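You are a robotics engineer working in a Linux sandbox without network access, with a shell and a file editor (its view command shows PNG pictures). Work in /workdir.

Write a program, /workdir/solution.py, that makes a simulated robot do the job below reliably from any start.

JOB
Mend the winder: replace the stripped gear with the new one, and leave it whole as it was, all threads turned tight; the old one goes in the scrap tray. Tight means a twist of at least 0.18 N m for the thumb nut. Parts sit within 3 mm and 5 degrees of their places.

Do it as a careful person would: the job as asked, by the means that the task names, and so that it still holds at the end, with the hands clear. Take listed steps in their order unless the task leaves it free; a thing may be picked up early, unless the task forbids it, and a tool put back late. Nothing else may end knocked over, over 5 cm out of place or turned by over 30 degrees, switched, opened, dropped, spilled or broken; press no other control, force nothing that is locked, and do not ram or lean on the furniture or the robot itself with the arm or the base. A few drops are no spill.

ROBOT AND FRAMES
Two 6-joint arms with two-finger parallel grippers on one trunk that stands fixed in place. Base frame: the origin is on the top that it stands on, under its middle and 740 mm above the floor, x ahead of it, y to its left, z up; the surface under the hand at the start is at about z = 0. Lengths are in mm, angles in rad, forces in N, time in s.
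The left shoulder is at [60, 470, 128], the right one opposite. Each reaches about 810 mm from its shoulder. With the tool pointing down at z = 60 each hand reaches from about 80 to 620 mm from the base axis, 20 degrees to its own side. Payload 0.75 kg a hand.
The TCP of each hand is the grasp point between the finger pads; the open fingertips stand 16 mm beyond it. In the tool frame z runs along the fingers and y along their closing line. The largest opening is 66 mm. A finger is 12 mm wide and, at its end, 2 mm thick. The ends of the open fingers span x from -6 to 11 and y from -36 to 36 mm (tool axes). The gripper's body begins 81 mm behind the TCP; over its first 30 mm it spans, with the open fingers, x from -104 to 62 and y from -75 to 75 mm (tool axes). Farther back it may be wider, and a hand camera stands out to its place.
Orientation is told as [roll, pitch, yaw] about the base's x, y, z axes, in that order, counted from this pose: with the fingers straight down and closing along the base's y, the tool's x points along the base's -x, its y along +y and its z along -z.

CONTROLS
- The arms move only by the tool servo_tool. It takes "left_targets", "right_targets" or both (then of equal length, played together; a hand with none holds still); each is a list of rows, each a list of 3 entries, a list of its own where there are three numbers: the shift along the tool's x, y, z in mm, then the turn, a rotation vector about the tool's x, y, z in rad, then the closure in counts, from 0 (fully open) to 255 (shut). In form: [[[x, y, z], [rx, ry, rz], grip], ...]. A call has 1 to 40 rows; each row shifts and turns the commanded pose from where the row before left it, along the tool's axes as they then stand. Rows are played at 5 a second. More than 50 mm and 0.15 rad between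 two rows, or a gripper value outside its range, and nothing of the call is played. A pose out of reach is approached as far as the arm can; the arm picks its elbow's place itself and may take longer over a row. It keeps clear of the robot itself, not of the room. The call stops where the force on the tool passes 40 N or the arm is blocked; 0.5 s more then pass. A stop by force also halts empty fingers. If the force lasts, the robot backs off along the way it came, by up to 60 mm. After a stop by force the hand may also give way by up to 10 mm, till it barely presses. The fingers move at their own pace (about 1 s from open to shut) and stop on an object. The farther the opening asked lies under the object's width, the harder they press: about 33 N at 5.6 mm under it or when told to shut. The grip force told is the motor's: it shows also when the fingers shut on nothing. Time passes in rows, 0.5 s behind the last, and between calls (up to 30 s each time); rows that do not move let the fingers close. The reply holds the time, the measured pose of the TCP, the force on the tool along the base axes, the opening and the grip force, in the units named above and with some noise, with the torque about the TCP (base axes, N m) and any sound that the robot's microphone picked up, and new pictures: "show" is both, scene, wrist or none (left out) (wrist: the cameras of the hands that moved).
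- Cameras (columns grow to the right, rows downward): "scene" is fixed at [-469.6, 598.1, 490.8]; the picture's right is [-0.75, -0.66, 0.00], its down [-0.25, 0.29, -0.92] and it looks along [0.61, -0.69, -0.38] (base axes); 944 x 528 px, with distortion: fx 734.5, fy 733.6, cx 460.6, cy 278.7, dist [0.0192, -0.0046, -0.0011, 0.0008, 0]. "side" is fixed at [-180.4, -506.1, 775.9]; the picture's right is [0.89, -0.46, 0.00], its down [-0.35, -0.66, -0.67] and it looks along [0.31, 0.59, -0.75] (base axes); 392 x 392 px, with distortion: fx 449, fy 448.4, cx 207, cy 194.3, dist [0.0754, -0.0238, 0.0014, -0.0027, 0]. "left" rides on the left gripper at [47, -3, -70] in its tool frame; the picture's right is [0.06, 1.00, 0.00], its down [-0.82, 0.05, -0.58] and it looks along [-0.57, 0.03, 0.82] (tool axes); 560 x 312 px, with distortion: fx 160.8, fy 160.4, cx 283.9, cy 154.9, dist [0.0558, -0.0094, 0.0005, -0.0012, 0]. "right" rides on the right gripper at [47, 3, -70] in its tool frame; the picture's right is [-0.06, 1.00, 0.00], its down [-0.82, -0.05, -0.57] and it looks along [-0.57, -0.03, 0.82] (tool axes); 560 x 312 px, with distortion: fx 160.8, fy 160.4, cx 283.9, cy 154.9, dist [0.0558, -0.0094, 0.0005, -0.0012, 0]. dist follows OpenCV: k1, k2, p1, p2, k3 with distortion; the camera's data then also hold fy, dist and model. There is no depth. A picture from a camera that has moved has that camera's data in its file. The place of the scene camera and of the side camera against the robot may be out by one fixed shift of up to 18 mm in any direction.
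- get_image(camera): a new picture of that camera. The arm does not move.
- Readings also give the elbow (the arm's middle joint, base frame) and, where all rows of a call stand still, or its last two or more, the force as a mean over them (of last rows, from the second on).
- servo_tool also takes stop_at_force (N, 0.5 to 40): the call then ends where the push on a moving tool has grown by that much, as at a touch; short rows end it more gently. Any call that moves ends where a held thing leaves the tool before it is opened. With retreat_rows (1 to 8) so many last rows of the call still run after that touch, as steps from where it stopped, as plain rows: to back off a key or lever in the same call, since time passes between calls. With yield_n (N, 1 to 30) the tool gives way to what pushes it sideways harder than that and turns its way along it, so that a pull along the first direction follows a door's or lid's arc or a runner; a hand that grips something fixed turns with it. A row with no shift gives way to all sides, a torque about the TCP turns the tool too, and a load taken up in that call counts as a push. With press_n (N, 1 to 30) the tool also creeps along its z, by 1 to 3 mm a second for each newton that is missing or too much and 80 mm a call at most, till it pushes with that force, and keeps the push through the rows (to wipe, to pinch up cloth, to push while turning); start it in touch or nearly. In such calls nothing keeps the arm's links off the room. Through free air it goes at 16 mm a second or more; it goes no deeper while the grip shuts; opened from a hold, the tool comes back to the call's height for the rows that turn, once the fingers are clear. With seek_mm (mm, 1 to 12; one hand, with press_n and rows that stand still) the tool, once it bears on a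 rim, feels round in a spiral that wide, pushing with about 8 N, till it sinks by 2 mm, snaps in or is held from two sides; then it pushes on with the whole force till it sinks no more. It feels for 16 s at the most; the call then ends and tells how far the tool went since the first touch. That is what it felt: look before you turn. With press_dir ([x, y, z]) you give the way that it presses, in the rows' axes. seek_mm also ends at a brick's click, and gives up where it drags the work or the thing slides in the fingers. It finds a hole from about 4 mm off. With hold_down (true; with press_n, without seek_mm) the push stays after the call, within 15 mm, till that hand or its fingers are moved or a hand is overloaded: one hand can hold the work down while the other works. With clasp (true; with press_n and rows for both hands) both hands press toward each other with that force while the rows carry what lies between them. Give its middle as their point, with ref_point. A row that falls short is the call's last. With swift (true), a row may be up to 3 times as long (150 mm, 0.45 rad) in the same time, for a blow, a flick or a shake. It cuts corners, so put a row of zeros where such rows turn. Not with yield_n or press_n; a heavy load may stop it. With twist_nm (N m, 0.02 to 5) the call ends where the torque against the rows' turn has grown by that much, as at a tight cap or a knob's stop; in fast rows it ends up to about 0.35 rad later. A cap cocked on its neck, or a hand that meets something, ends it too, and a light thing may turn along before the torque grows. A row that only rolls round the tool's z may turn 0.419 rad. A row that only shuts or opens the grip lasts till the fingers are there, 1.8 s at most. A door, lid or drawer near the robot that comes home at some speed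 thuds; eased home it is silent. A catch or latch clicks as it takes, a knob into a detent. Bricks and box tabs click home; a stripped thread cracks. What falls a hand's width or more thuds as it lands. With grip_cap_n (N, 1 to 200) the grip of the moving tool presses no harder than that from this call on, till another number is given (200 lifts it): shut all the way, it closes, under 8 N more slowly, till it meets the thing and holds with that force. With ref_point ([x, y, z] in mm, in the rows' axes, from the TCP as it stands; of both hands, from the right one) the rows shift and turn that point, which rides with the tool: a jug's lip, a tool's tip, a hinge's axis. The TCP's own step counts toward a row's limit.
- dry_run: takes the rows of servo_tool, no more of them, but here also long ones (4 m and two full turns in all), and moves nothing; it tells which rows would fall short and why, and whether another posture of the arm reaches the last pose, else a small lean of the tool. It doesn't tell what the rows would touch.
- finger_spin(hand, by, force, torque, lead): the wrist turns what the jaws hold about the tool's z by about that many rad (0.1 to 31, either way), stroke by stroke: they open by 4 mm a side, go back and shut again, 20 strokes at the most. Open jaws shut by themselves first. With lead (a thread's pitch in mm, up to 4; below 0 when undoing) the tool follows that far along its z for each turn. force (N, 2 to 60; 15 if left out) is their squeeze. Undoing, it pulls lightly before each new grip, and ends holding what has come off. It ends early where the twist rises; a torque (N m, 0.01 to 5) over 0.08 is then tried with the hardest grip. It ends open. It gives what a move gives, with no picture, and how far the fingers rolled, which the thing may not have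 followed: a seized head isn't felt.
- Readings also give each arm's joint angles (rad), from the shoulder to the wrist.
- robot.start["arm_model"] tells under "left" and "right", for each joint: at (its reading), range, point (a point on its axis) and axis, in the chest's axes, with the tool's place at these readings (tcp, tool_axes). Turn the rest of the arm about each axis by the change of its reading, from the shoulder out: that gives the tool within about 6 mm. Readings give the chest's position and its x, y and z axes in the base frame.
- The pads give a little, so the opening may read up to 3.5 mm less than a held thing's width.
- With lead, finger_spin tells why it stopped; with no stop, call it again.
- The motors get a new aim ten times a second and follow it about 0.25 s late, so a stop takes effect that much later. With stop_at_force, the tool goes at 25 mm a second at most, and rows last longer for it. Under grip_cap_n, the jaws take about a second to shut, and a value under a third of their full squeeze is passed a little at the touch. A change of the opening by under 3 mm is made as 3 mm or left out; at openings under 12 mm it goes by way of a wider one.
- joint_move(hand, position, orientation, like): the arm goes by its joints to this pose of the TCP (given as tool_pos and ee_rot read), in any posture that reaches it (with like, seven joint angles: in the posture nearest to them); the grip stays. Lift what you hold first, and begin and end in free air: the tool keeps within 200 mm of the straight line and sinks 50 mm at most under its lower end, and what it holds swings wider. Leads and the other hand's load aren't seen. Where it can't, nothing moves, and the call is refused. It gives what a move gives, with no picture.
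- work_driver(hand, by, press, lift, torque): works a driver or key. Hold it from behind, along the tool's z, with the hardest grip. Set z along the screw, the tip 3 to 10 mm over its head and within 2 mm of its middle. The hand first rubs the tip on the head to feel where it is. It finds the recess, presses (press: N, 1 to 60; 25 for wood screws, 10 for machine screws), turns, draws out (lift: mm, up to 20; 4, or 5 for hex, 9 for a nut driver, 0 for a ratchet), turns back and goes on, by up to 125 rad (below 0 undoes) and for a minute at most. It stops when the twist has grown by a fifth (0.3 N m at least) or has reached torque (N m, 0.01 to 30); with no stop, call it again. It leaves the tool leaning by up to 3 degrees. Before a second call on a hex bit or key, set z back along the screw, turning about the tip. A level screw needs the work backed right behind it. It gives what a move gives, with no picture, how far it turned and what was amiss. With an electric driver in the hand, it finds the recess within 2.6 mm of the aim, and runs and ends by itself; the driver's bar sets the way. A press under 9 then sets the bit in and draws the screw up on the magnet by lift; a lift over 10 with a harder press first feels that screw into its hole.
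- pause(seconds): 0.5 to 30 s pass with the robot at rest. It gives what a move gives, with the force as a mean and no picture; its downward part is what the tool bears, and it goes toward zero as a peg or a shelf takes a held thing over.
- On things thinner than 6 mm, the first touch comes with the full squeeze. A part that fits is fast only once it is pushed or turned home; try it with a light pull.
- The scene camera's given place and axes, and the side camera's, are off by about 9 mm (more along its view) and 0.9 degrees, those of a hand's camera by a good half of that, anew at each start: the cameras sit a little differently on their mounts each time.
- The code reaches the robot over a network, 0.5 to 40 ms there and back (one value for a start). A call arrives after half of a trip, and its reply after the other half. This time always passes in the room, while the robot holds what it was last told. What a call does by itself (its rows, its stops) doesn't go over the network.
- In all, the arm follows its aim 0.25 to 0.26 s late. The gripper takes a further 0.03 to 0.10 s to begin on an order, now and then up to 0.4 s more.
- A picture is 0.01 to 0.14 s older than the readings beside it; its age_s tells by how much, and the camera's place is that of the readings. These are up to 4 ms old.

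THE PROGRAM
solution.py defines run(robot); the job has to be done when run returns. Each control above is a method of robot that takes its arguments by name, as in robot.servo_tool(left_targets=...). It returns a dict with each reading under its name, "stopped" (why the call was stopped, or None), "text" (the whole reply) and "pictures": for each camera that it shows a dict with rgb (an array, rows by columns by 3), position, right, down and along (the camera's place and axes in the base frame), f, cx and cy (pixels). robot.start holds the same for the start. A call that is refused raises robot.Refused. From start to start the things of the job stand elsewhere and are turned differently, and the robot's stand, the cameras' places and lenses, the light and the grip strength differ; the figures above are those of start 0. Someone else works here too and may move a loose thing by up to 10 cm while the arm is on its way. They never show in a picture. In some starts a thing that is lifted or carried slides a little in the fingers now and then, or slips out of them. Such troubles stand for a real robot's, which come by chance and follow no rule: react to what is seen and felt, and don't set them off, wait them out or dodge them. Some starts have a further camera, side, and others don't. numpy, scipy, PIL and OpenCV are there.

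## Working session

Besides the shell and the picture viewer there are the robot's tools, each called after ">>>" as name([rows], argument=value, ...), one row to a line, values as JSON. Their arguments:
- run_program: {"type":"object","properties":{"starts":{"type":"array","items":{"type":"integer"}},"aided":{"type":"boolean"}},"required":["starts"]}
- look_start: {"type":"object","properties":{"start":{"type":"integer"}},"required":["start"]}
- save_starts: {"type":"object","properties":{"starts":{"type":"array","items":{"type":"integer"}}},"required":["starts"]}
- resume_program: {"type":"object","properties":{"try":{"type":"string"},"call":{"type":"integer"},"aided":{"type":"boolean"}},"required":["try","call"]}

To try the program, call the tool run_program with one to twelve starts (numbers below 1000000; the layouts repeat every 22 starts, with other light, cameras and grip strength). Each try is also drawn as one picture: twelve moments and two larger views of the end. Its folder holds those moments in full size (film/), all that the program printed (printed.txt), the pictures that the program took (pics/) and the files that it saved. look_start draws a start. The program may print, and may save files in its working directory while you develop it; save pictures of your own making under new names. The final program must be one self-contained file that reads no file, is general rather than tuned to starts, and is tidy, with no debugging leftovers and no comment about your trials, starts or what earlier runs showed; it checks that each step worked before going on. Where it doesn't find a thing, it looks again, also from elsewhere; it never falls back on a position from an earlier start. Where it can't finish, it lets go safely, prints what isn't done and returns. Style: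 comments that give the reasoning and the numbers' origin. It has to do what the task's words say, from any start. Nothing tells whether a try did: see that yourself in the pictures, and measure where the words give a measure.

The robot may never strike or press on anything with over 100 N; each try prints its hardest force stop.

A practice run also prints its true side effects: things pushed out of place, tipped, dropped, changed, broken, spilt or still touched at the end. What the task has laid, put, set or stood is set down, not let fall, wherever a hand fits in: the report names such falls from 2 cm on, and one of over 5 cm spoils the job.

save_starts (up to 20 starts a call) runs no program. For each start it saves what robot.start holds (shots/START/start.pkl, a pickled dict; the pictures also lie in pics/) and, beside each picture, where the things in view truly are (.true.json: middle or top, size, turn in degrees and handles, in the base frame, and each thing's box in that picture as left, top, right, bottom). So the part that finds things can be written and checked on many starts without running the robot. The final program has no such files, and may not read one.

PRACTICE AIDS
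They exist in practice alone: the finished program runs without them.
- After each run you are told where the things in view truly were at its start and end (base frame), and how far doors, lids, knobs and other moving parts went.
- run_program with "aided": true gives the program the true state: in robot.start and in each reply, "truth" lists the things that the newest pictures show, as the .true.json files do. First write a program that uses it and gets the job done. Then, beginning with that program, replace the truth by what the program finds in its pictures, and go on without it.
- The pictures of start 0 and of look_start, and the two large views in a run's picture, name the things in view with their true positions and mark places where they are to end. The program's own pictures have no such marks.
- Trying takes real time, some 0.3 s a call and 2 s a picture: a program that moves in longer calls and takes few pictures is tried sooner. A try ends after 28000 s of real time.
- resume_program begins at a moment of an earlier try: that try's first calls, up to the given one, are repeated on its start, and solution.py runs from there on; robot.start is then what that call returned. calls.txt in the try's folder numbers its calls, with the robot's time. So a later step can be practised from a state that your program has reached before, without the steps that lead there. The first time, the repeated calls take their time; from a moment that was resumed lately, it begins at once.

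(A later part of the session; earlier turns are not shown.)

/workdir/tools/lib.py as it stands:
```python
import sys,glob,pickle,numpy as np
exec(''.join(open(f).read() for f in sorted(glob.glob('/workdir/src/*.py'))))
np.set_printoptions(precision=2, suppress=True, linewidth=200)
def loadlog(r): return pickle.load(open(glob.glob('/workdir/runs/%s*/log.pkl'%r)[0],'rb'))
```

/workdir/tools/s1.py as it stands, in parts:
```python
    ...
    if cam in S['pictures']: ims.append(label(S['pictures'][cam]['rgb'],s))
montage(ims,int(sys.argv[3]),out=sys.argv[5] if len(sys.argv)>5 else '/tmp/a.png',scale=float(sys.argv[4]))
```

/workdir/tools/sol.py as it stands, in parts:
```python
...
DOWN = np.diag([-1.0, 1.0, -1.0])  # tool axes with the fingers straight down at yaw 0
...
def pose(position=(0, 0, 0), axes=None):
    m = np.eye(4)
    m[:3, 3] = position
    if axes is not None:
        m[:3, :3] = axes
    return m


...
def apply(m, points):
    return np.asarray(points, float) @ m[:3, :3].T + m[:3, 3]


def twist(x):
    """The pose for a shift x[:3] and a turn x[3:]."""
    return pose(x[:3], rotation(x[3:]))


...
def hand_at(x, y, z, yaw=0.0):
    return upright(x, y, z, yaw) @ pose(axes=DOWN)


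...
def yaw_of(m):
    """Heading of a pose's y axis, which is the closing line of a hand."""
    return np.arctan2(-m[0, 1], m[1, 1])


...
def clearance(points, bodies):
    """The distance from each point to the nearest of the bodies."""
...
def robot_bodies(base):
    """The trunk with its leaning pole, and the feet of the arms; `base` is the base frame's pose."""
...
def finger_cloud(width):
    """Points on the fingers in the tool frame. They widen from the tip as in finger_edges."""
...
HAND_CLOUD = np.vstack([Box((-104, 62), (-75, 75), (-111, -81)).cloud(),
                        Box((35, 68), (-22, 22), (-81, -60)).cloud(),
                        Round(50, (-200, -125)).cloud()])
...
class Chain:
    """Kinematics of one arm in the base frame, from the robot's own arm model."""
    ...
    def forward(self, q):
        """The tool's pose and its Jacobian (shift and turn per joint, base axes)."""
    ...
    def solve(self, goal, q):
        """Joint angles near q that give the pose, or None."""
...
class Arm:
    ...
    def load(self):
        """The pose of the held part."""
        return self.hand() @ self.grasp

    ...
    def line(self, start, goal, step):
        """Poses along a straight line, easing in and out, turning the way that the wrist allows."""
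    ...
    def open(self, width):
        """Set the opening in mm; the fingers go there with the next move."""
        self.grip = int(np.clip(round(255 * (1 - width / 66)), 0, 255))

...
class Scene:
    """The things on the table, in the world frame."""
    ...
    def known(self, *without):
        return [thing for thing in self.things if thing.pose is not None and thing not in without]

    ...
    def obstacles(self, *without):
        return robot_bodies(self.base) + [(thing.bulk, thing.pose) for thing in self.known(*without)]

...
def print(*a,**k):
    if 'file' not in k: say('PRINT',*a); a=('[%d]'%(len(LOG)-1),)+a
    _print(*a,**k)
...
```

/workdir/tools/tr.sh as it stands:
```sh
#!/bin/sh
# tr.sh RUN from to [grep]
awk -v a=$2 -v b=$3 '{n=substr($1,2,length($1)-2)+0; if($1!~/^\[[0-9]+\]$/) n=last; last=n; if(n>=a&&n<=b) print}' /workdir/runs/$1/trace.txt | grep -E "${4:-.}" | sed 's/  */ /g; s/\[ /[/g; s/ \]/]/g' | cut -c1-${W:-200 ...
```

```bash
cd /workdir; W=170 tools/tr.sh 018_start0 221 300 | head -130
```

```text
[221] ===== screwing the thumb nut tight t=501
[222] move 1 miss [-1.2 -2.3 0.5] hand [-69.2 142.3 73.6] yaw -0.10 w 39.8 F [0.4 -12.7 -1.4] Tz -0.06
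[222] fix l True 0.70/159 hand [-69.6 142.3 74.] yaw -0.10 moved [-0.4 -0. 0.4] 0.0deg
[222] find thumb nut [('0.61', [-67.0, 144.0, 0.0], 0)]
[222] track thumb nut True 0.97/75 [-67.3 144.4 -2.3] yaw -6.8 tilt 0.2 | TRUE [-68. 144. 6.] yaw -124 tilt 0 z [0.0, 12.0]
[223] move 1 miss [0.2 -1.6 1.2] hand [-67.1 142.9 36.4] yaw -0.12 w 39.8 F [-0.8 -1.7 6.5] Tz 0.00
[223] fix l True 0.92/104 hand [-67. 142.6 36.7] yaw -0.12 moved [0.1 -0.2 0.3] 0.0deg
[223] find thumb nut [('0.52', [-65.0, 144.0, 0.0], 0)]
[223] track thumb nut True 0.84/75 [-66.9 144.5 -1.7] yaw -7.0 tilt 0.2 | TRUE [-68. 144. 6.] yaw -124 tilt 0 z [0.0, 12.0]
[224] settle 0.6 hand [-67. 145.4 35.4] yaw -0.12 w 39.8 F [-1.2 11. -0.6] Tz -0.01
[225] move 1 miss [0. -0.6 0.7] hand [-66.9 143.9 18.4] yaw -0.12 w 39.8 F [0. -2.3 6.4] Tz -0.05
[225] fix l True 0.95/104 hand [-66.9 143.7 18.5] yaw -0.12 moved [0. -0.2 0.1] 0.0deg
[225] find thumb nut [('0.44', [-65.0, 144.0, 0.0], 0)]
[225] track thumb nut True 0.73/76 [-66.3 144.3 -1.9] yaw -7.0 tilt 0.3 | TRUE [-68. 144. 6.] yaw -124 tilt 0 z [0.0, 12.0]
[225] settle 1.0 hand [-66.9 143.7 18.5] yaw -0.12 w 39.8 F [0. -2.3 6.4] Tz -0.05
[226] fingers 0 gf 33.3 hand [-66.9 144.1 17.8] yaw -0.12 w 25.3 F [2. 2.6 5.8] Tz 0.01
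[227] move 1 miss [-0.5 -2.3 0.5] hand [-67.4 141.7 34.3] yaw -0.12 w 25.3 F [0.4 -2.2 -10.2] Tz 0.00 load [-66.9 141.4 14.6]
[227] fix l True 0.97/73 hand [-67.3 141.9 34.2] yaw -0.12 moved [0. 0.2 -0.1] 0.0deg
[227] grasp thumb nut 0.77 in hand [-0.5 0.1 19.5] lean [1.1 -0.1] w 25.3 load [-66.8 141.7 14.7] yaw -6.9 tilt 1.4 | TRUE [-68. 142. 22.] yaw -125 tilt 1 z [16.0, 29.0]
[227] range [-4.2 1.2]
[228] move 3 miss [-0.9 -0.4 -1.6] hand [-0.8 -0.6 103.9] yaw 1.19 w 25.3 F [1.6 -1.7 4.8] Tz 0.02 load [-0.9 -0.4 84.4]
[228] fix l True 0.75/230 hand [-0.8 -0.1 104.] yaw 1.19 moved [0.1 0.4 0.1] 0.1deg
[228] grasp thumb nut 0.69 in hand [-0.6 0.2 19.6] lean [1.9 -0.1] w 25.3 load [-0.9 0.2 84.4] yaw 67.9 tilt 0.9 | TRUE [-2. -1. 91.] yaw -50 tilt 1 z [85.0, 97.0]
[229] move 1 miss [-0.4 0.2 -0.9] hand [-0.2 0.2 90.7] yaw 1.19 w 25.3 F [0.3 -2.5 5.9] Tz -0.02 load [-0.4 0.3 71.1]
[229] fix l True 0.74/209 hand [-0.5 0.1 90.3] yaw 1.19 moved [-0.2 -0.2 -0.4] 0.1deg
[229] grasp thumb nut 0.76 in hand [-0.8 0.1 19.8] lean [2.3 -0.1] w 25.3 load [-0.5 0.3 70.5] yaw 67.9 tilt 0.8 | TRUE [-1. 0. 77.] yaw -50 tilt 2 z [71.0, 84.0]
[232] settle 0.8 hand [-0.4 -0.1 90.9] yaw 1.19 w 25.3 F [1.6 -10.3 -4.] Tz -0.03 load [-0.4 0.1 71.1]
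[233] move 1 miss [0.6 0.5 1.] hand [0.7 0.5 84.8] yaw 1.20 w 25.1 F [2.2 -13.1 7.7] Tz 0.02 load [0.5 0.5 65.]
[234] roll -5.40 True hand [0.5 0.3 83.9] yaw 2.09 w 24.8 F [1.3 -6.6 -1.5] Tz 0.02 load [-0.2 0. 64.1]
[235] move 1 miss [-0.6 0.5 -5.7] hand [-0.1 0.8 86.1] yaw 2.09 w 24.8 F [-2.4 8.8 -22.8] Tz 0.04 load [-0.9 0.7 66.3]
[237] fingers 40 gf 0.0 hand [0. 0.9 86.2] yaw 2.09 w 39.8 F [0.3 -4.7 -1.] Tz -0.04
[237] range [0. 5.4]
[238] roll 5.40 True hand [0.6 1. 86.6] yaw 1.19 w 39.8 F [-0.6 4.3 -3.3] Tz 0.01
[238] fix l True 0.74/227 hand [0.7 1. 86.2] yaw 1.19 moved [0.1 -0. -0.4] 0.1deg
[238] track thumb nut True 0.73/75 [0.2 -0.1 64.5] yaw 0.0 tilt 0.5 | TRUE [0. 0. 71.] yaw -6 tilt 0 z [65.0, 77.0]
[242] settle 0.3 hand [-0. 0.2 83.6] yaw 1.19 w 39.8 F [-0.9 3.4 -2.3] Tz 0.01
[243] fingers 0 gf 32.3 hand [0.4 0. 83.5] yaw 1.19 w 26.0 F [2.2 -12.4 2.9] Tz -0.01
[244] roll -0.15 True hand [0.4 -0. 83.4] yaw 1.05 w 26.0 F [-1.5 4.4 0.3] Tz 0.04
[245] roll -4.70 True hand [0.4 0.1 82.7] yaw 2.64 w 26.0 F [0.1 0.9 -0.6] Tz 0.05
[247] fingers 40 gf 0.0 hand [0.4 0.2 82.6] yaw 2.64 w 39.8 F [1.4 -11.7 1.4] Tz -0.03
[247] range [-0.5 4.9]
[248] roll 4.90 True hand [1.7 0.4 82.4] yaw 1.25 w 39.8 F [1.5 -8.8 0.6] Tz 0.00
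[248] fix l True 0.77/215 hand [1.6 0.2 82.3] yaw 1.25 moved [-0.1 -0.2 -0.2] 0.1deg
[248] track thumb nut True 0.79/76 [0.2 -0.1 63.5] yaw 0.0 tilt 0.6 | TRUE [0. 0. 70.] yaw 77 tilt 0 z [64.0, 76.0]
[252] settle 0.7 hand [0.6 -0.1 83.] yaw 1.25 w 39.8 F [0.8 -0.4 -1.5] Tz 0.02
[253] fingers 0 gf 32.9 hand [0.8 0.5 82.8] yaw 1.25 w 25.8 F [-1.7 6.6 -0.5] Tz 0.00
[254] roll -0.15 True hand [0.8 0.5 82.8] yaw 1.11 w 25.8 F [2.3 -12.6 3.2] Tz 0.00
[255] roll -4.70 True hand [0. 0.4 82.1] yaw 2.70 w 25.8 F [2.8 -13.5 5.6] Tz 0.08
[257] fingers 40 gf 0.0 hand [0. 0.5 81.7] yaw 2.70 w 39.8 F [2. -12.7 1.7] Tz -0.06
[257] range [-0.6 4.8]
[258] roll 4.80 True hand [1.1 1. 82.] yaw 1.21 w 39.8 F [0.2 -2.3 0.2] Tz 0.01
[258] fix l True 0.76/210 hand [0.9 1. 82.1] yaw 1.20 moved [-0.2 -0. 0.1] 0.1deg
[258] track thumb nut True 0.78/75 [0.1 -0. 62.2] yaw 0.0 tilt 0.5 | TRUE [0. 0. 69.] yaw 161 tilt 0 z [63.0, 75.0]
[260] settle 0.6 hand [-0.1 -0.4 82.4] yaw 1.21 w 39.8 F [0.5 -3.6 0.8] Tz -0.05
[261] fingers 0 gf 33.1 hand [0.1 -0.5 82.4] yaw 1.20 w 24.8 F [0.6 -4. 0.8] Tz -0.02
[262] roll -0.15 True hand [0.1 -0.4 82.4] yaw 1.06 w 24.8 F [1.2 0.8 -1.] Tz 0.08
[263] roll -4.70 True hand [0.9 -0.5 82.] yaw 2.65 w 24.8 F [-0.2 0.3 -0.7] Tz -0.02
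[265] fingers 40 gf 0.2 hand [0.9 -0.7 81.9] yaw 2.65 w 39.8 F [1.8 -10.5 1.6] Tz -0.02
[265] range [0. 1.]
[266] roll 1.00 True hand [1.1 -0.4 81.9] yaw -2.65 w 39.8 F [0. -1.2 -1.2] Tz 0.03
[266] fix l True 0.70/194 hand [0.9 -0.2 82.2] yaw -2.64 moved [-0.2 0.2 0.3] 0.2deg
[266] track thumb nut True 0.72/75 [0.4 0.1 61.5] yaw 0.0 tilt 0.6 | TRUE [0. 0. 68.] yaw -117 tilt 0 z [62.0, 74.0]
[267] settle 0.7 hand [-0.3 0. 80.1] yaw -2.64 w 39.8 F [-2.5 8.6 0.8] Tz 0.03
[268] fingers 0 gf 32.5 hand [-0.1 -0.5 80.] yaw -2.64 w 26.0 F [-1.1 5.7 2.8] Tz 0.00
[269] roll -0.15 True hand [-0.2 -0.3 80.] yaw -2.78 w 26.0 F [-2.7 14.3 1.7] Tz 0.05
[270] roll -0.30 True hand [-0.2 -0.1 79.9] yaw -3.08 w 26.0 F [-2.5 14. 0.] Tz 0.09
[272] fingers 40 gf 0.0 hand [-0.2 -0.1 79.9] yaw -3.08 w 39.8 F [-0.6 -6.4 1.1] Tz -0.06
[272] range [-0.6 0.5]
[273] roll 0.50 True hand [0.2 -0.1 80.2] yaw -2.59 w 39.8 F [0.2 0.9 -1.9] Tz 0.05
[273] fix l True 0.69/186 hand [0.2 -0.2 80.1] yaw -2.59 moved [-0. -0.1 -0.1] 0.0deg
[273] track thumb nut True 0.57/76 [0.2 0.1 61.4] yaw 0.0 tilt 0.6 | TRUE [0. 0. 68.] yaw -142 tilt 0 z [62.0, 74.0]
[273] settle 0.7 hand [0.2 -0.2 80.1] yaw -2.59 w 39.8 F [0.2 0.9 -1.9] Tz 0.05
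[274] fingers 0 gf 32.8 hand [0.1 -0.3 80.1] yaw -2.58 w 25.8 F [-0.4 -1.5 -0.2] Tz -0.06
[275] roll -0.15 True hand [0.1 -0.2 80.1] yaw -2.72 w 25.8 F [-0.3 -1.2 0.2] Tz 0.10
[276] roll -0.40 True hand [0.1 -0. 80.] yaw -3.12 w 25.8 F [0. 0.6 -0.6] Tz 0.10
[278] fingers 40 gf 0.0 hand [0.1 -0. 80.1] yaw -3.12 w 39.8 F [0.2 -1.7 -0.6] Tz -0.04
[278] range [-0.5 0.5]
[279] roll 0.50 True hand [-0.3 0.4 80.3] yaw -2.63 w 39.8 F [-1.4 5.1 -2.4] Tz -0.04
[279] fix l True 0.64/188 hand [-0.4 0.4 80.3] yaw -2.63 moved [-0. -0. 0.] 0.1deg
[279] track thumb nut True 0.64/75 [0.2 0. 61.2] yaw 0.0 tilt 0.7 | TRUE [0. 0. 68.] yaw -173 tilt 0 z [62.0, 74.0]
[279] settle 0.6 hand [-0.4 0.4 80.3] yaw -2.63 w 39.8 F [-1.4 5.1 -2.4] Tz -0.04
[280] fingers 0 gf 33.1 hand [0.5 -0. 80.3] yaw -2.62 w 24.8 F [0.3 -1.7 0.7] Tz 0.01
[281] roll -0.15 True hand [0.4 -0.1 80.3] yaw -2.76 w 24.8 F [0.5 -0.4 0.2] Tz 0.08
[282] roll -0.30 True hand [0.5 -0. 80.3] yaw -3.06 w 24.8 F [2.5 -7.6 1.2] Tz 0.07
[284] fingers 40 gf 0.0 hand [0.5 0.2 79.6] yaw -3.06 w 39.8 F [2.4 -11.5 2.5] Tz -0.02
[284] range [-0.6 0.4]
[285] roll 0.40 True hand [0.3 0.5 80.6] yaw -2.67 w 39.8 F [-1.4 8.1 -4.1] Tz -0.03
[285] fix l True 0.73/231 hand [0.4 0.6 80.5] yaw -2.67 moved [0.1 0.1 -0.] 0.0deg
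[285] track thumb nut True 0.69/75 [0.3 0. 61.2] yaw 0.0 tilt 0.5 | TRUE [0. 0. 68.] yaw 165 tilt 0 z [62.0, 74.0]
[285] settle 1.0 hand [0.4 0.6 80.5] yaw -2.67 w 39.8 F [-1.4 8.1 -4.1] Tz -0.03
[286] fingers 0 gf 33.5 hand [0.8 0.2 80.8] yaw -2.66 w 25.5 F [-1.4 5.3 -0.2] Tz 0.04
[287] roll -0.15 True hand [0.8 0.2 80.8] yaw -2.80 w 25.5 F [0.9 0.5 -0.1] Tz 0.09
[288] roll -0.30 True hand [1.2 0.1 80.7] yaw -3.10 w 25.5 F [-0.4 1.1 0.7] Tz 0.07
[290] fingers 40 gf 0.1 hand [1.5 0.2 80.7] yaw -3.10 w 40.5 F [0.9 -8.2 0.5] Tz 0.00
[290] range [-0.5 0.5]
[291] roll 0.50 True hand [1.2 0.4 80.8] yaw -2.61 w 40.5 F [0.3 -1.6 0.6] Tz -0.02
[291] fix l True 0.70/190 hand [1.2 0.3 80.8] yaw -2.61 moved [-0.1 -0.1 0.1] 0.0deg
[291] track thumb nut True 0.74/75 [0.4 -0.1 61.2] yaw 0.0 tilt 0.9 | TRUE [0. 0. 68.] yaw 139 tilt 0 z [62.0, 74.0]
[293] settle 0.5 hand [-0.2 -0. 81.1] yaw -2.61 w 40.5 F [-1.1 -1.8 -0.2] Tz 0.00
[294] fingers 0 gf 32.9 hand [-0.2 -0.4 81.2] yaw -2.61 w 26.0 F [0.3 5.1 -0.9] Tz -0.01
[295] roll -0.15 True hand [-0.1 -0.3 81.2] yaw -2.75 w 26.0 F [0.6 -5.7 -0.4] Tz 0.03
[296] roll -0.30 True hand [-0. -0.1 81.2] yaw -3.05 w 26.0 F [0.5 0.3 -0.2] Tz 0.05
[298] fingers 40 gf 0.2 hand [-0. -0.3 81.1] yaw -3.05 w 39.8 F [3.2 -10.3 1.5] Tz -0.07
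[298] range [-0.6 0.4]
[299] roll 0.40 True hand [-0.5 0.5 81.2] yaw -2.66 w 39.8 F [-1.8 5.2 -3.2] Tz -0.05
[299] fix l True 0.67/194 hand [-0.5 0.6 81.2] yaw -2.66 moved [0. 0.1 0.] 0.1deg
[299] track thumb nut True 0.79/75 [0.3 0.2 61.1] yaw 0.0 tilt 0.6 | TRUE [0. 0. 68.] yaw 114 tilt 0 z [62.0, 74.0]
[299] settle 1.0 hand [-0.5 0.6 81.2] yaw -2.66 w 39.8 F [-1.8 5.2 -3.2] Tz -0.05
[300] fingers 0 gf 32.9 hand [0.6 0.1 81.1] yaw -2.65 w 24.8 F [0.5 -1.7 0.3] Tz -0.01
```

```bash
cd /workdir/tools; cat > /tmp/t.py <<'E'
from lib import *
L=loadlog('018_start0')
n=[x for x in L[266]['notes'] if 'camera' in x][0]
sc=Scene(); sc.base=n['base']
T={t.name:t for t in sc.things}
for k,p in n['poses'].items(): T[k].pose=p; print(k,p[:3,3].round(1),np.degrees(yaw_of(p)).round())
for yaw in np.arange(-3.1,3.2,.2):
    h=hand_at(0,0,78,yaw); pts=apply(h,HAND_CLOUD); f=apply(h,finger_cloud(40))
    print('%.1f'%yaw,{t.name:round(clearance(pts,[(t.bulk,t.pose)]).min()) for t in sc.known() if clearance(pts,[(t.bulk,t.pose)]).min()<30},round(clearance(pts,robot_bodies(sc.base)).min()),round(clearance(f,sc.obstacles(sc.nut)).min(),1))
E
python3 /tmp/t.py 2>&1 || (cp /tmp/t.py t.py; python3 t.py)
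```

```text
Traceback (most recent call last):
  File "/tmp/t.py", line 1, in <module>
    from lib import *
ModuleNotFoundError: No module named 'lib'
winder [0. 0. 0.] -0.0
scrap tray [ -6.  291.5  -1.7] 180.0
leaflet [159.6 123.6  -0.8] 3.0
stripped gear [ -5.5 291.    1.3] -72.0
new gear [-0.2 -0.3 18.9] 54.0
cover [ 0.   0.  16.3] 1.0
thumb nut [ 0.1 -0.  62.2] 0.0
crank [ 55.4 167.1   4.9] -91.0
yarn cone [ -8.2 177.2  -0. ] 0.0
-3.1 {} 28 8.4
-2.9 {} 25 8.4
-2.7 {} 15 8.4
-2.5 {'winder': 27} 6 8.4
-2.3 {'winder': 20} 18 8.4
-2.1 {'winder': 17} 35 8.4
-1.9 {'winder': 17} 40 8.4
-1.7 {'winder': 17} 42 8.4
-1.5 {'winder': 17} 43 8.4
-1.3 {'winder': 17} 41 8.4
-1.1 {'winder': 17} 39 8.4
-0.9 {'winder': 17} 35 8.4
-0.7 {'winder': 17} 37 8.4
-0.5 {'winder': 17} 30 8.4
-0.3 {'winder': 21} 28 8.4
-0.1 {'winder': 28} 30 8.4
0.1 {} 30 8.4
0.3 {} 28 8.4
0.5 {} 30 8.4
0.7 {'winder': 25} 36 8.4
0.9 {'winder': 18} 35 8.4
1.1 {'winder': 22} 39 8.4
1.3 {} 41 8.4
1.5 {} 43 8.4
1.7 {} 43 8.4
1.9 {} 41 8.4
2.1 {} 37 8.4
2.3 {} 19 8.4
2.5 {'winder': 25} 6 8.4
2.7 {'winder': 18} 15 8.4
2.9 {'winder': 23} 24 8.4
3.1 {'winder': 29} 28 8.4
```

View /workdir/start0/pics/000_scene.png

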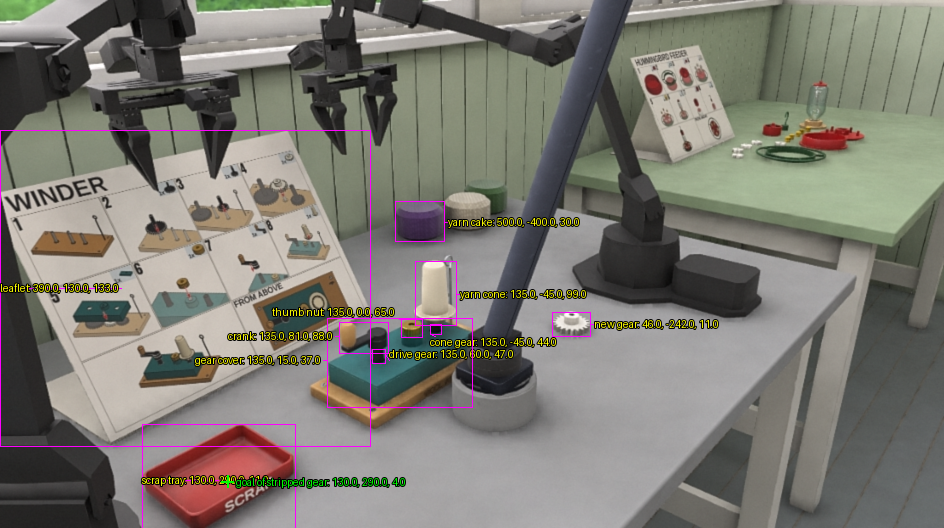

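```bash
cd /workdir/tools; cat > stiff.py <<'E'
from lib import *
def series(run):
    L=loadlog(run); st=L[0]['out']; out=[]
    for side in('left','right'):
        ch=Chain(st,side)
        def rd(o):
            m=pose(o[side+'_tool_pos'],Rotation.from_euler('xyz',o[side+'_ee_rot']).as_matrix()@DOWN)
            j=np.array(o[side+'_joint angles'])[Chain.JOINTS]; q=ch.solve(m,j); return m,(j if q is None else q)
        aim=None
        for i,e in enumerate(L[1:],1):
            o=e['out']; a=e['args']
            if e['name']=='joint_move' and a['hand']==side:
                aim=rd(o)[0]; continue
            if e['name']!='servo_tool' or side+'_targets' not in a: continue
            m,q=rd(o)
            if o['stopped']: aim=m; continue
            if 'press_n' in a: aim=None
            if aim is None: continue
            rows=a[side+'_targets']
            for r in rows: aim=aim@twist(np.r_[r[0],r[1]].astype(float))
            qa=ch.solve(aim,q)
            if qa is None: continue
            J=ch.forward(q)[1].copy(); J[:3]/=1000
            W=np.r_[o[side+'_ft_force'],o[side+'_ft_torque']]
            still=sum(1 for r in rows[::-1][:3] if not np.any(r[0]) and not np.any(r[1]))
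            out.append(dict(side=side,i=i,e=qa-q,tau=J.T@W,q=q,W=W,still=still,w=o[side+'_gripper_width'],J=J))
    return out
if __name__=='__main__':
  for run in sys.argv[1:]:
    S=series(run)
    for side in('left','right'):
        s=[x for x in S if x['side']==side]
        if len(s)<15: continue
        E=np.array([x['e'] for x in s]); T=np.array([x['tau'] for x in s])
        res=[]
        for j in range(6):
            A=np.c_[E[:,j],np.ones(len(E))]; w=np.ones(len(E))
            for _ in range(5):
                c=np.linalg.lstsq(A*w[:,None],T[:,j]*w,rcond=None)[0]; r=T[:,j]-A@c; sd=1.48*np.median(abs(r)); w=1/(1+(r/2/sd)**2)
            res.append('K%.0f b%.2f sd%.2f'%(-c[0],c[1],sd))
        print(run,side,len(s),' | '.join(res))
E
python3 stiff.py 018_start0 018_start5 018_start10 018_start13
```

```text
018_start0 left 426 K5 b0.00 sd0.32 | K68 b-1.08 sd1.20 | K243 b-1.73 sd1.76 | K2 b-0.01 sd0.14 | K28 b-0.20 sd1.12 | K3 b-0.00 sd0.04
018_start0 right 37 K-4 b-0.09 sd0.26 | K-4 b0.73 sd0.99 | K329 b-1.70 sd1.97 | K3 b-0.06 sd0.13 | K-48 b0.85 sd1.94 | K1 b-0.01 sd0.04
018_start5 left 340 K19 b0.02 sd0.33 | K121 b-1.71 sd1.31 | K293 b-2.47 sd1.66 | K10 b0.02 sd0.16 | K33 b-0.05 sd0.71 | K1 b0.01 sd0.04
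018_start5 right 20 K59 b-0.01 sd0.27 | K166 b-3.10 sd0.81 | K322 b-2.28 sd1.85 | K21 b-0.01 sd0.10 | K-42 b-0.20 sd1.11 | K1 b0.00 sd0.04
018_start10 left 376 K9 b-0.00 sd0.28 | K84 b-1.03 sd1.43 | K321 b-1.98 sd1.75 | K1 b0.01 sd0.14 | K7 b0.01 sd0.67 | K0 b-0.00 sd0.04
018_start13 left 133 K31 b0.01 sd0.27 | K80 b-1.08 sd1.98 | K310 b-2.04 sd1.97 | K23 b-0.01 sd0.15 | K-10 b-0.16 sd1.00 | K2 b0.00 sd0.04
```

```bash
cd /workdir/tools; cat > t.py <<'E'
from stiff import *
from PIL import Image, ImageDraw
S=[x for x in series('018_start10') if x['side']=='left']
E=np.array([x['e'] for x in S]); T=np.array([x['tau'] for x in S])
im=np.full((700,1200,3),255,np.uint8)
for j in range(6):
    ox,oy=(j%3)*400,(j//3)*350
    ex=np.percentile(abs(E[:,j]),99.5); ty=np.percentile(abs(T[:,j]),99.5)
    cv2.line(im,(ox,oy+175),(ox+390,oy+175),(0,0,0)); cv2.line(im,(ox+200,oy),(ox+200,oy+340),(0,0,0))
    cv2.putText(im,'j%d e %.3f t %.2f'%(j+1,ex,ty),(ox+5,oy+15),0,.5,(0,0,0))
    for x,e,t in zip(S,E[:,j],T[:,j]): cv2.circle(im,(int(ox+200+190*e/ex),int(oy+175-165*t/ty)),2,(255,0,0) if x['still']==0 else (0,0,255),-1)
cv2.imwrite('/tmp/a.png',im)
E
python3 t.py; python3 - <<'E'
import pickle
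L=pickle.load(open('/workdir/runs/018_start10/log.pkl','rb'))
for i in (20,21,22): print(L[i]['out']['text'][:900]); print()
E
```

```text
t: 56.7
left_tool_pos: [115.4, 8.8, 75.6]
left_ee_rot: [-0.032, 0.047, 0.048]
left_ft_force: [1.9, -1.7, 5.6]
left_ft_torque: [0.37, 0.17, -0.05]
left_gripper_width: 30.8
left_grasp_force: 32.8
left_joint angles: [1.429, 0.421, 0.0, 1.497, 0.056, 1.197, 1.459]
left_elbow: [85.0, 295.0, 377.1]
right_tool_pos: [284.4, -475.1, 320.0]
right_ee_rot: [0.004, -0.019, 0.007]
right_ft_force: [-3.3, 0.0, -2.0]
right_ft_torque: [0.03, -0.12, -0.01]
right_gripper_width: 66.1
right_grasp_force: 0.2
right_joint angles: [-0.026, -0.408, 0.0, 1.665, 0.003, 1.866, -0.031]
right_elbow: [-5.0, -468.0, 427.0]
left joints allow a turn about the tool's z of: [4.363, -1.571]
chest position: [0.1, -0.0, 128.1]
chest axes: [[1.0, 0.0, 0.0], [0.0, 1.0, 0.0], [0.0, 0.0, 1.0]]

t: 58.2
left_tool_pos: [115.2, 8.7, 72.9]
left_ee_rot: [-0.033, 0.052, 0.049]
left_ft_force: [-0.4, 4.6, 8.2]
left_ft_torque: [0.29, -0.23, -0.08]
left_gripper_width: 30.8
left_grasp_force: 32.7
left_joint angles: [1.428, 0.424, 0.0, 1.503, 0.061, 1.187, 1.456]
left_elbow: [85.1, 294.1, 377.0]
right_tool_pos: [284.5, -475.1, 320.0]
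right_ee_rot: [0.004, -0.019, 0.007]
right_ft_force: [-2.4, 0.2, -2.1]
right_ft_torque: [0.02, -0.1, -0.02]
right_gripper_width: 66.1
right_grasp_force: 0.0
right_joint angles: [-0.026, -0.408, 0.0, 1.665, 0.003, 1.866, -0.031]
right_elbow: [-5.0, -468.0, 427.0]
left joints allow a turn about the tool's z of: [4.363, -1.571]
chest position: [0.1, -0.0, 128.1]
chest axes: [[1.0, 0.0, 0.0], [0.0, 1.0, 0.0], [0.0, 0.0, 1.0]]

t: 58.9
left_tool_pos: [114.5, 8.9, 73.1]
left_ee_rot: [-0.031, 0.051, 0.051]
left_ft_force: [-0.3, 10.5, -4.0]
left_ft_torque: [-0.38, 0.03, 0.04]
left_gripper_width: 30.8
left_grasp_force: 33.1
left_joint angles: [1.429, 0.424, 0.0, 1.503, 0.059, 1.19, 1.459]
left_elbow: [85.1, 294.1, 377.0]
right_tool_pos: [284.5, -475.1, 320.0]
right_ee_rot: [0.004, -0.019, 0.007]
right_ft_force: [-2.6, 0.9, -1.8]
right_ft_torque: [0.04, -0.12, -0.04]
right_gripper_width: 66.1
right_grasp_force: 0.2
right_joint angles: [-0.026, -0.408, 0.0, 1.665, 0.003, 1.868, -0.031]
right_elbow: [-5.0, -468.0, 427.0]
left joints allow a turn about the tool's z of: [4.363, -1.571]
chest position: [0.1, -0.0, 128.1]
chest axes: [[1.0, 0.0, 0.0], [0.0, 1.0, 0.0], [0.0, 0.0, 1.0]]
```

View /tmp/a.png

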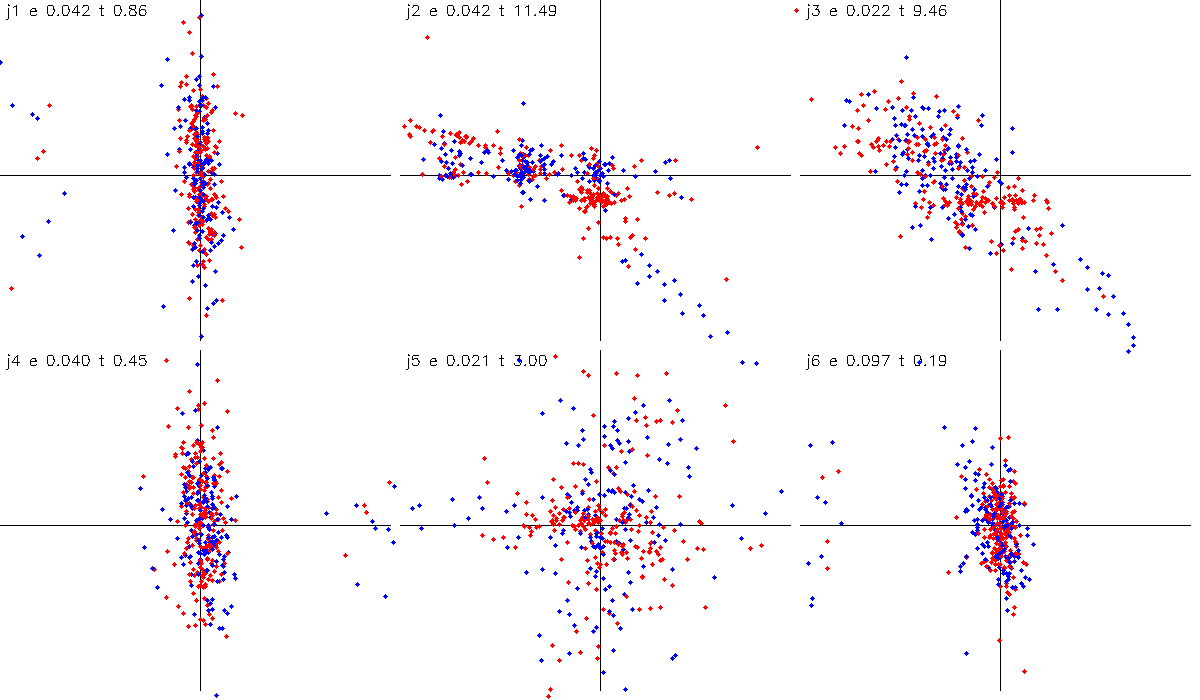

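```bash
cd /workdir/tools; cat > t.py <<'E'
from stiff import *
run=sys.argv[1]
L=loadlog(run); ch=Chain(L[0]['out'],'left')
print(ch.points,ch.axes,ch.tool)
S=[x for x in series(run) if x['side']=='left']
E=np.array([x['e'] for x in S])
for back in (0,100,150,180,200,220,250):
    T=[]
    for x in S:
        m=ch.forward(x['q'])[0]; W=x['W'].copy(); W[3:]+=np.cross(-m[:3,2]*back/1000,W[:3]); T.append(x['J'].T@W)
    T=np.array(T); print(back,T.std(0))
back=float(sys.argv[2]); T=[]
for x in S:
    m=ch.forward(x['q'])[0]; W=x['W'].copy(); W[3:]+=np.cross(-m[:3,2]*back/1000,W[:3]); T.append(x['J'].T@W)
T=np.array(T)
im=np.full((700,1200,3),255,np.uint8)
for j in range(6):
    ox,oy=(j%3)*400,(j//3)*350
    ex=np.percentile(abs(E[:,j]),97); ty=np.percentile(abs(T[:,j]),97)
    cv2.line(im,(ox,oy+175),(ox+390,oy+175),(0,0,0)); cv2.line(im,(ox+200,oy),(ox+200,oy+340),(0,0,0))
    cv2.putText(im,'j%d e %.3f t %.2f'%(j+1,ex,ty),(ox+5,oy+15),0,.5,(0,0,0))
    for x,e,t in zip(S,E[:,j],T[:,j]): cv2.circle(im,(int(ox+200+190*e/ex),int(oy+175-165*t/ty)),2,(255,0,0) if x['i']<130 else (0,160,0) if x['i']<240 else (0,0,255),-1)
cv2.imwrite('/tmp/a.png',im)
E
python3 t.py 018_start10 200
```

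```text
[[ 60.1 470.   80.1]
 [ 60.1 470.  128.1]
 [ 42.9 478.8 433.4]
 [220.2 388.4 453.1]
 [308.9 343.2 463. ]
 [308.2 343.6 358.3]] [[ 0.    0.   -1.  ]
 [ 0.45  0.89  0.  ]
 [ 0.45  0.89  0.  ]
 [-0.89  0.45 -0.1 ]
 [ 0.45  0.89  0.  ]
 [ 0.01 -0.    1.  ]] [[ -1.     0.    -0.01 307.6 ]
 [  0.     1.     0.   343.9 ]
 [  0.01   0.    -1.   263.3 ]
 [  0.     0.     0.     1.  ]]
0 [0.29 2.6  2.8  0.14 1.05 0.05]
100 [0.29 2.51 2.36 0.09 0.5  0.05]
150 [0.29 2.52 2.17 0.08 0.31 0.05]
180 [0.29 2.54 2.07 0.07 0.31 0.05]
200 [0.29 2.57 2.01 0.08 0.36 0.05]
220 [0.29 2.6  1.96 0.08 0.44 0.05]
250 [0.29 2.65 1.89 0.09 0.59 0.05]
```

View /tmp/a.png

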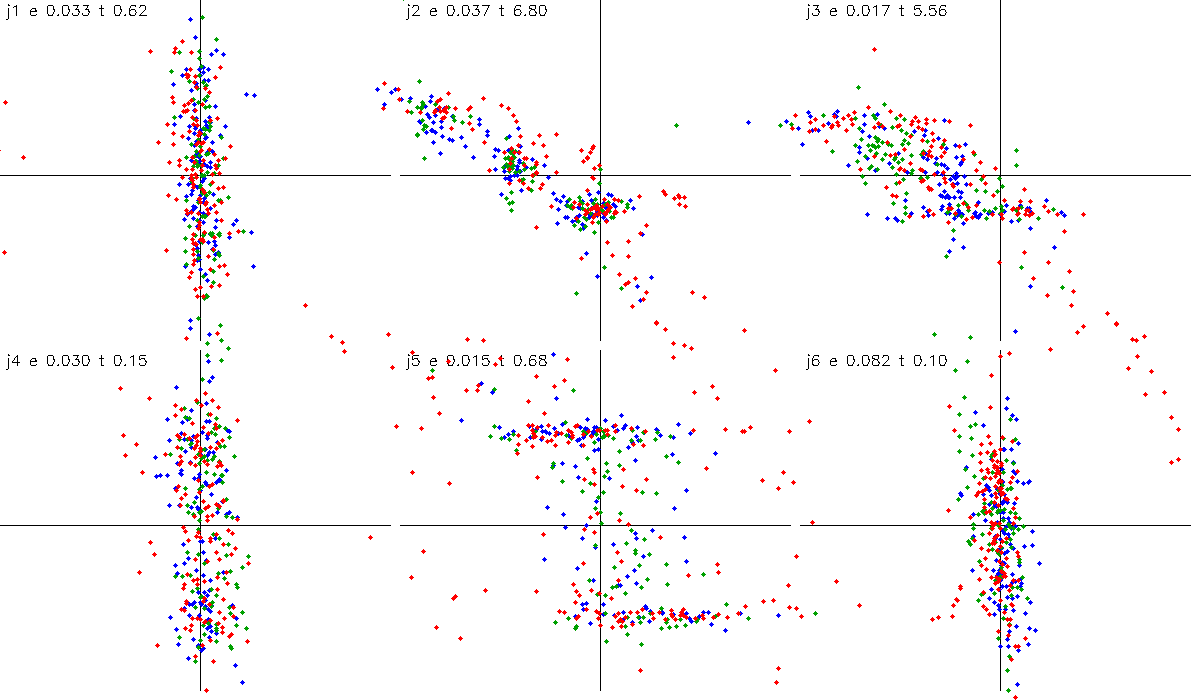

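```bash
cd /workdir/tools; cat > t.py <<'E'
from stiff import *
np.set_printoptions(precision=1)
for run,a,b in (('018_start10',395,408),('018_start10',296,313),('018_start5',318,333),('018_start0',16,24)):
    L=loadlog(run); ch=Chain(L[0]['out'],'left'); print(run)
    for x in series(run):
        if x['side']=='left' and a<=x['i']<=b:
            m=ch.forward(x['q'])[0]; W=x['W'].copy(); W[3:]+=np.cross(-m[:3,2]*.2,W[:3])
            print(x['i'],'e',x['e']*1000,'tauW',(x['J'].T@W)[1:5],'tauT',x['tau'][1:5],'F',x['W'][:3],'T',(x['W'][3:]*10),m[:3,3],L[x['i']]['out'].get('heard') or '')
E
python3 t.py
```

```text
018_start10
396 e [ -2.4 -21.7  -8.4   3.1   1.5  -2.6] tauW [ 0.2  0.8  0.1 -0.2] tauT [1.  1.7 0.  0.6] F [-1.7  3.8 -2.8] T [-2.3 -0.4  0.2] [230.3  47.  133. ] 
397 e [ -1.5 -22.6  -6.8  -2.3  -0.5  -0.6] tauW [ 1.3  0.2 -0.1  0.2] tauT [ 0.5 -0.7  0.1 -0.6] F [ 0.6 -4.2 -0.6] T [2.5 0.  0.2] [229.7  46.7 133.1] 
398 e [ -0.5 -42.3  -7.7  -0.7   1.6  -4.7] tauW [ 2.7  1.7  0.1 -0.4] tauT [ 2.8  1.8 -0.2 -0.3] F [ 1.   0.5 -7. ] T [-3.9 -0.8 -0.4] [229.9  46.7 188. ] 
400 e [-2.3 -5.  -5.8  3.6 -2.5 -2.2] tauW [-1.1  0.   0.1  0.4] tauT [-0.4  0.8  0.   1.1] F [-1.2  3.5  1.3] T [3.3 2.2 0.2] [232.   45.9 186.4] 
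401 e [-2.   1.5 -4.5  4.6  1.2 -2.3] tauW [-1.2 -1.1 -0.1  0.4] tauT [-1.7 -1.6  0.1 -0.1] F [ 0.2 -2.5  4.8] T [ 3.9  0.6 -0.2] [231.3  46.1 166.3] 
402 e [ 0.8  3.3 -9.1  1.7  3.6  4.1] tauW [-1.5 -0.7 -0.1  0.4] tauT [-1.4 -0.6 -0.1  0.5] F [-0.1  0.9  3.8] T [ 3.9  0.6 -0.5] [232.1  46.6 165.8] 
403 e [-0.6  1.2 -4.5  5.  -2.2 -0.4] tauW [-1.9 -1.6 -0.1  0.4] tauT [-2.4 -2.1 -0.1 -0.2] F [ 1.4 -1.9  6.3] T [3.7 0.5 0.2] [232.1  45.7 164.9] 
404 e [ 2.7  2.4 -0.  -0.8 -4.3  0.8] tauW [-3.3 -3.  -0.   0.5] tauT [-4.4 -4.   0.2 -0.6] F [ 1.2 -4.9 10.9] T [4.3 1.5 0. ] [232.   45.9 159.3] 
405 e [ 3.   5.   4.2 -1.9 -5.   1.3] tauW [-4.5 -4.1 -0.   0.6] tauT [-6.  -5.6 -0.2 -0.9] F [ 4.  -5.7 14.9] T [ 5.6  2.3 -0.5] [232.2  45.  159.3] 
406 e [ 4.   8.4  6.8 -2.7 -2.8  2.6] tauW [-5.1 -5.3 -0.   0.6] tauT [-7.6 -7.7  0.1 -1.8] F [  4.5 -10.2  18.5] T [ 5.4  2.3 -0.1] [232.8  44.1 159.2] 
407 e [ 3.5 14.4  4.5 -1.  -2.6  0.9] tauW [-6.9 -5.9 -0.   0.7] tauT [-8.8 -7.7  0.3 -1.1] F [ 2.3 -7.7 21.1] T [6.4 2.2 0. ] [232.6  44.6 158.7] snap
408 e [ -2.1 -17.2  -8.    3.    1.5  -0.4] tauW [ 1.1 -1.4  0.   0. ] tauT [-1.2 -3.7  0.  -2.3] F [  4.7 -10.3   3.4] T [0.1 0.2 0.2] [232.3  44.8 158.8] 
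018_start10
297 e [ -9.5   9.2 -11.6  -7.1  -1.9  -1.3] tauW [-2.1  2.3 -0.  -0.3] tauT [1.  5.4 0.4 2.8] F [-9.7 12.5 -1.9] T [-2.7 -1.6 -0.3] [231.  151.2  85.7] 
299 e [-9.2  7.9 -9.9 -7.8 -4.4 -9.3] tauW [-2.4  1.1 -0.  -0. ] tauT [-0.1  3.4  0.6  2.3] F [-8.4  8.5  1.5] T [-0.2 -0.4  0.2] [231.  151.2  85.7] 
300 e [ -8.5 -13.   -5.8  -0.5  -3.2  -6.2] tauW [ 1.3  1.8 -0.  -0.4] tauT [2.1 2.6 0.2 0.4] F [-3.1  2.9 -6.2] T [-3.  -1.9  0.3] [231.  151.1  85.8] 
301 e [ -4.4 -11.1  -6.8  -0.4  -1.2  -4.1] tauW [ 1.2  1.5  0.1 -0. ] tauT [1.7 2.  0.3 0.5] F [-2.4  1.6 -4.5] T [-0.5  0.5  0.3] [232.4 151.7  86.2] 
302 e [ -1.1 -17.9 -10.7   1.9   6.8  -3.1] tauW [ 2.7  1.8  0.1 -0.4] tauT [ 2.5  1.5 -0.1 -0.6] F [ 1.3 -0.7 -7.7] T [-3.9 -0.8  0. ] [232.6 146.4 145.2] 
304 e [ -2.9 -35.1   5.    3.9  -2.2  -4.7] tauW [ 2.6 -1.3 -0.1  0.4] tauT [-0.1 -4.   0.1 -2.3] F [  6.2 -11.9   1.2] T [3.6 1.1 0. ] [237.4 157.  125.1] 
305 e [ 0.5  0.8 -2.   3.5 -0.2 -0.6] tauW [-1.  -1.   0.1  0.4] tauT [-1.3 -1.3 -0.1  0.1] F [ 1.2 -0.7  4.6] T [3.1 2.4 0. ] [231.  156.4 106.2] 
306 e [ 1.7  5.6  2.1 -2.2 -2.2  1.5] tauW [-2.8 -2.6 -0.1  0.4] tauT [-3.3 -3.1  0.2 -0.1] F [ 0.2 -2.2 10. ] T [3.7 1.2 0.1] [232.7 156.  103.6] 
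307 e [ 1.2  9.1  6.3 -2.3 -5.6  0.8] tauW [-4.8 -4.4 -0.   0.5] tauT [-5.6 -5.1  0.1 -0.2] F [ 1.6 -2.3 16.7] T [4.5 2.4 0.2] [232.9 155.1 103.5] 
308 e [  2.5  12.8  10.3  -2.4 -10.5   1.9] tauW [-6.4 -5.  -0.1  0.5] tauT [-6.7 -5.3  0.1  0.2] F [ 0.2 -0.4 20.1] T [ 4.9  2.5 -0.7] [233.5 154.8 103.4] 
309 e [  3.3  16.5  12.7  -1.9 -13.2   4.2] tauW [-7.  -5.5 -0.   0.6] tauT [-7.3 -5.8  0.   0.3] F [ 0.3 -0.1 22. ] T [ 5.3  2.9 -0.8] [234.  154.5 102.9] 
310 e [  4.3  22.9  12.7  -3.  -14.7   5.4] tauW [-9.2 -7.4 -0.1  0.7] tauT [-9.8 -8.   0.1  0.1] F [ 0.6 -1.  29.1] T [ 6.4  3.1 -0.7] [234.1 154.5 102.7] 
311 e [  4.2  28.2  15.1  -2.2 -20.2   4.7] tauW [-10.6  -8.2  -0.1   0.7] tauT [-11.   -8.6  -0.1   0.3] F [ 1.   0.7 32.6] T [ 6.7  3.4 -0.8] [234.1 154.5 102.7] 
312 e [  3.7  34.8  15.7  -0.7 -23.1   3.2] tauW [-12.9  -9.6  -0.1   0.9] tauT [-13.1  -9.8  -0.    0.7] F [-0.2  1.8 39.1] T [ 8.3  3.7 -0.8] [234.1 154.5 102.7] 
313 e [-5.7 -9.5 -6.2  1.5 -1.1 -7.6] tauW [-1.3  0.7  0.  -0.3] tauT [0.1 2.  0.1 1. ] F [-3.9  5.5 -0.7] T [-3.1 -1.5  0.3] [233.9 155.  104.2] 
018_start5
319 e [  4.9 -24.8   6.4  -2.7  -1.5   1. ] tauW [ 3.6 -1.3  0.1  0.3] tauT [ 0.3 -4.6 -0.2 -3. ] F [  8.7 -14.3  -2.1] T [2.4 1.7 1.1] [243.9 161.3  83.7] 
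321 e [  0.6 -17.1  -5.5  -0.8  -0.1   2.7] tauW [ 2.7 -0.   0.1  0.4] tauT [ 0.9 -1.8  0.1 -1.4] F [ 3.6 -8.  -2.6] T [3.1 2.5 0.1] [244.1 161.4  83.8] 
322 e [  0.  -16.   -5.8   2.3   1.5  -0.5] tauW [ 2.4 -0.5  0.1  0.4] tauT [ 0.5 -2.5 -0.1 -1.6] F [ 5.2 -8.4 -1.4] T [3.  2.6 0.5] [244.6 161.3  84.1] 
323 e [  2.7 -17.9 -15.3   0.8   7.2  -0.1] tauW [ 2.7  1.9 -0.1 -0.4] tauT [ 2.5  1.6 -0.1 -0.7] F [ 0.7  0.7 -7.8] T [-3.1 -2.9  0.1] [246.9 151.  142.5] 
325 e [ -5.  -36.5   3.4   1.   -3.9  -9.7] tauW [ 2.8 -1.5 -0.1  0.4] tauT [-0.2 -4.6 -0.1 -2.6] F [  7.  -13.6   1.3] T [3.8 1.2 0.4] [242.  161.  119.5] 
326 e [ 0.1 -2.4  4.7  2.5 -4.  -5.9] tauW [-1.6 -1.6  0.1  0.4] tauT [-1.9 -1.9 -0.1  0. ] F [ 1.6 -1.4  6.3] T [3.1 2.5 0.6] [243.1 161.6 102. ] 
327 e [ 1.2  2.5  9.   1.6 -9.7  1.6] tauW [-5.  -5.4  0.1  0.6] tauT [-6.3 -6.7 -0.2 -0.7] F [ 4.1 -5.8 18.6] T [4.3 3.8 0.6] [243.  161.4  99. ] 
328 e [  0.4   7.8  11.5   2.8 -14.1   1.7] tauW [-6.3 -6.4  0.1  0.6] tauT [-7.6 -7.7 -0.2 -0.7] F [ 3.7 -6.  22.4] T [4.8 3.8 1.1] [243.1 161.4  99.1] 
329 e [  0.5  13.4  13.2   1.6 -17.6   2.5] tauW [-7.5 -6.5  0.2  0.7] tauT [-8.2 -7.3 -0.1 -0. ] F [ 2.  -3.6 24.6] T [5.4 4.7 0.7] [243.1 161.4  99.1] 
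330 e [ -0.6  19.3  14.7   2.8 -21.5   2.1] tauW [-10.   -7.7   0.2   0.8] tauT [-10.2  -7.9  -0.2   0.6] F [ 1.  -0.9 30.4] T [6.1 5.  0.8] [243.  161.5  99.1] 
331 e [ -0.4  25.1  16.3   1.7 -25.    2.9] tauW [-11.5  -8.8   0.2   0.9] tauT [-11.7  -9.   -0.1   0.7] F [ 0.2 -1.4 34.9] T [7.2 5.3 1.2] [243.  161.5  99.1] 
333 e [ -1.1 -23.8  -3.7   1.1  -1.1   2.6] tauW [ 2.8  2.2  0.  -0.4] tauT [ 2.8  2.3  0.1 -0.4] F [ 0.2  0.2 -9.1] T [-4.  -1.6 -0.6] [245.3 161.  159.2] 
018_start0
16 e [ -1.4 -47.5  -8.    3.6  -0.5  -0.7] tauW [ 4.2  1.8  0.1 -0.4] tauT [ 3.5  1.2  0.1 -1.1] F [ 0.2 -3.  -7.6] T [-4.4  0.2 -0.4] [140.8 -39.2 137.8] 
17 e [ -1.5 -25.   -9.6   3.6  -0.6   3.2] tauW [ 1.   1.8 -0.1 -0.4] tauT [ 3.3  4.1 -0.1  1.9] F [-2.  11.7 -7.5] T [-3.6 -1.7  0.1] [139.7 -39.8 142.7] 
18 e [ -2.  -24.2   7.5   2.2  -8.7  -2.5] tauW [ 0.6 -1.1  0.   0.4] tauT [-1.9 -3.6 -0.  -2.1] F [  2.1 -12.5   4.5] T [ 4.2  0.8 -0.5] [139.9 -40.3 124.4] 
19 e [ -1.9 -25.6   8.2  -2.3  -4.6  -4.9] tauW [ 0.3 -1.4  0.1 -0. ] tauT [-2.1 -3.8  0.1 -2.5] F [  1.7 -12.1   3.9] T [-0.5  0.7  0.5] [139.6 -39.8 123.4] 
20 e [ -0.8 -24.2  -2.8  -1.6   2.7   1.7] tauW [ 0.8 -1.3  0.1  0.2] tauT [-2.1 -4.3  0.  -2.7] F [  2.7 -14.6   4.3] T [1.8 1.1 0.1] [140.6 -39.3 123.3] 
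21 e [ -0.6 -25.3  -1.1   1.5   0.5   1.7] tauW [-1.1 -0.6 -0.1 -0.4] tauT [-0.8 -0.3 -0.1 -0.1] F [-0.3  1.5  0.8] T [-4.  -1.9  0. ] [141.3 -39.1 123.2] 
22 e [ -1.6 -18.7 -31.8   3.1  20.7  -2.9] tauW [ 4.2  4.7 -0.2 -0.9] tauT [8.6 9.1 0.  3.5] F [ -4.6  22.8 -18.9] T [-8.9 -3.   0.2] [141.5 -39.4 137.5] 
23 e [ -1.4 -17.3 -32.2   2.   22.7  -0.5] tauW [ 3.6  4.5  0.  -0.9] tauT [8.5 9.4 0.2 4. ] F [ -4.5  25.3 -18.7] T [-9.2 -1.  -0.1] [141.6 -39.9 137.7] 
24 e [ -1.  -16.9 -33.9   0.8  24.8  -2.2] tauW [ 3.4  4.3  0.  -1. ] tauT [ 8.3  9.3 -0.1  4. ] F [ -3.7  26.2 -18.5] T [-9.6 -1.5  0.1] [141.7 -40.6 137.6] 
```

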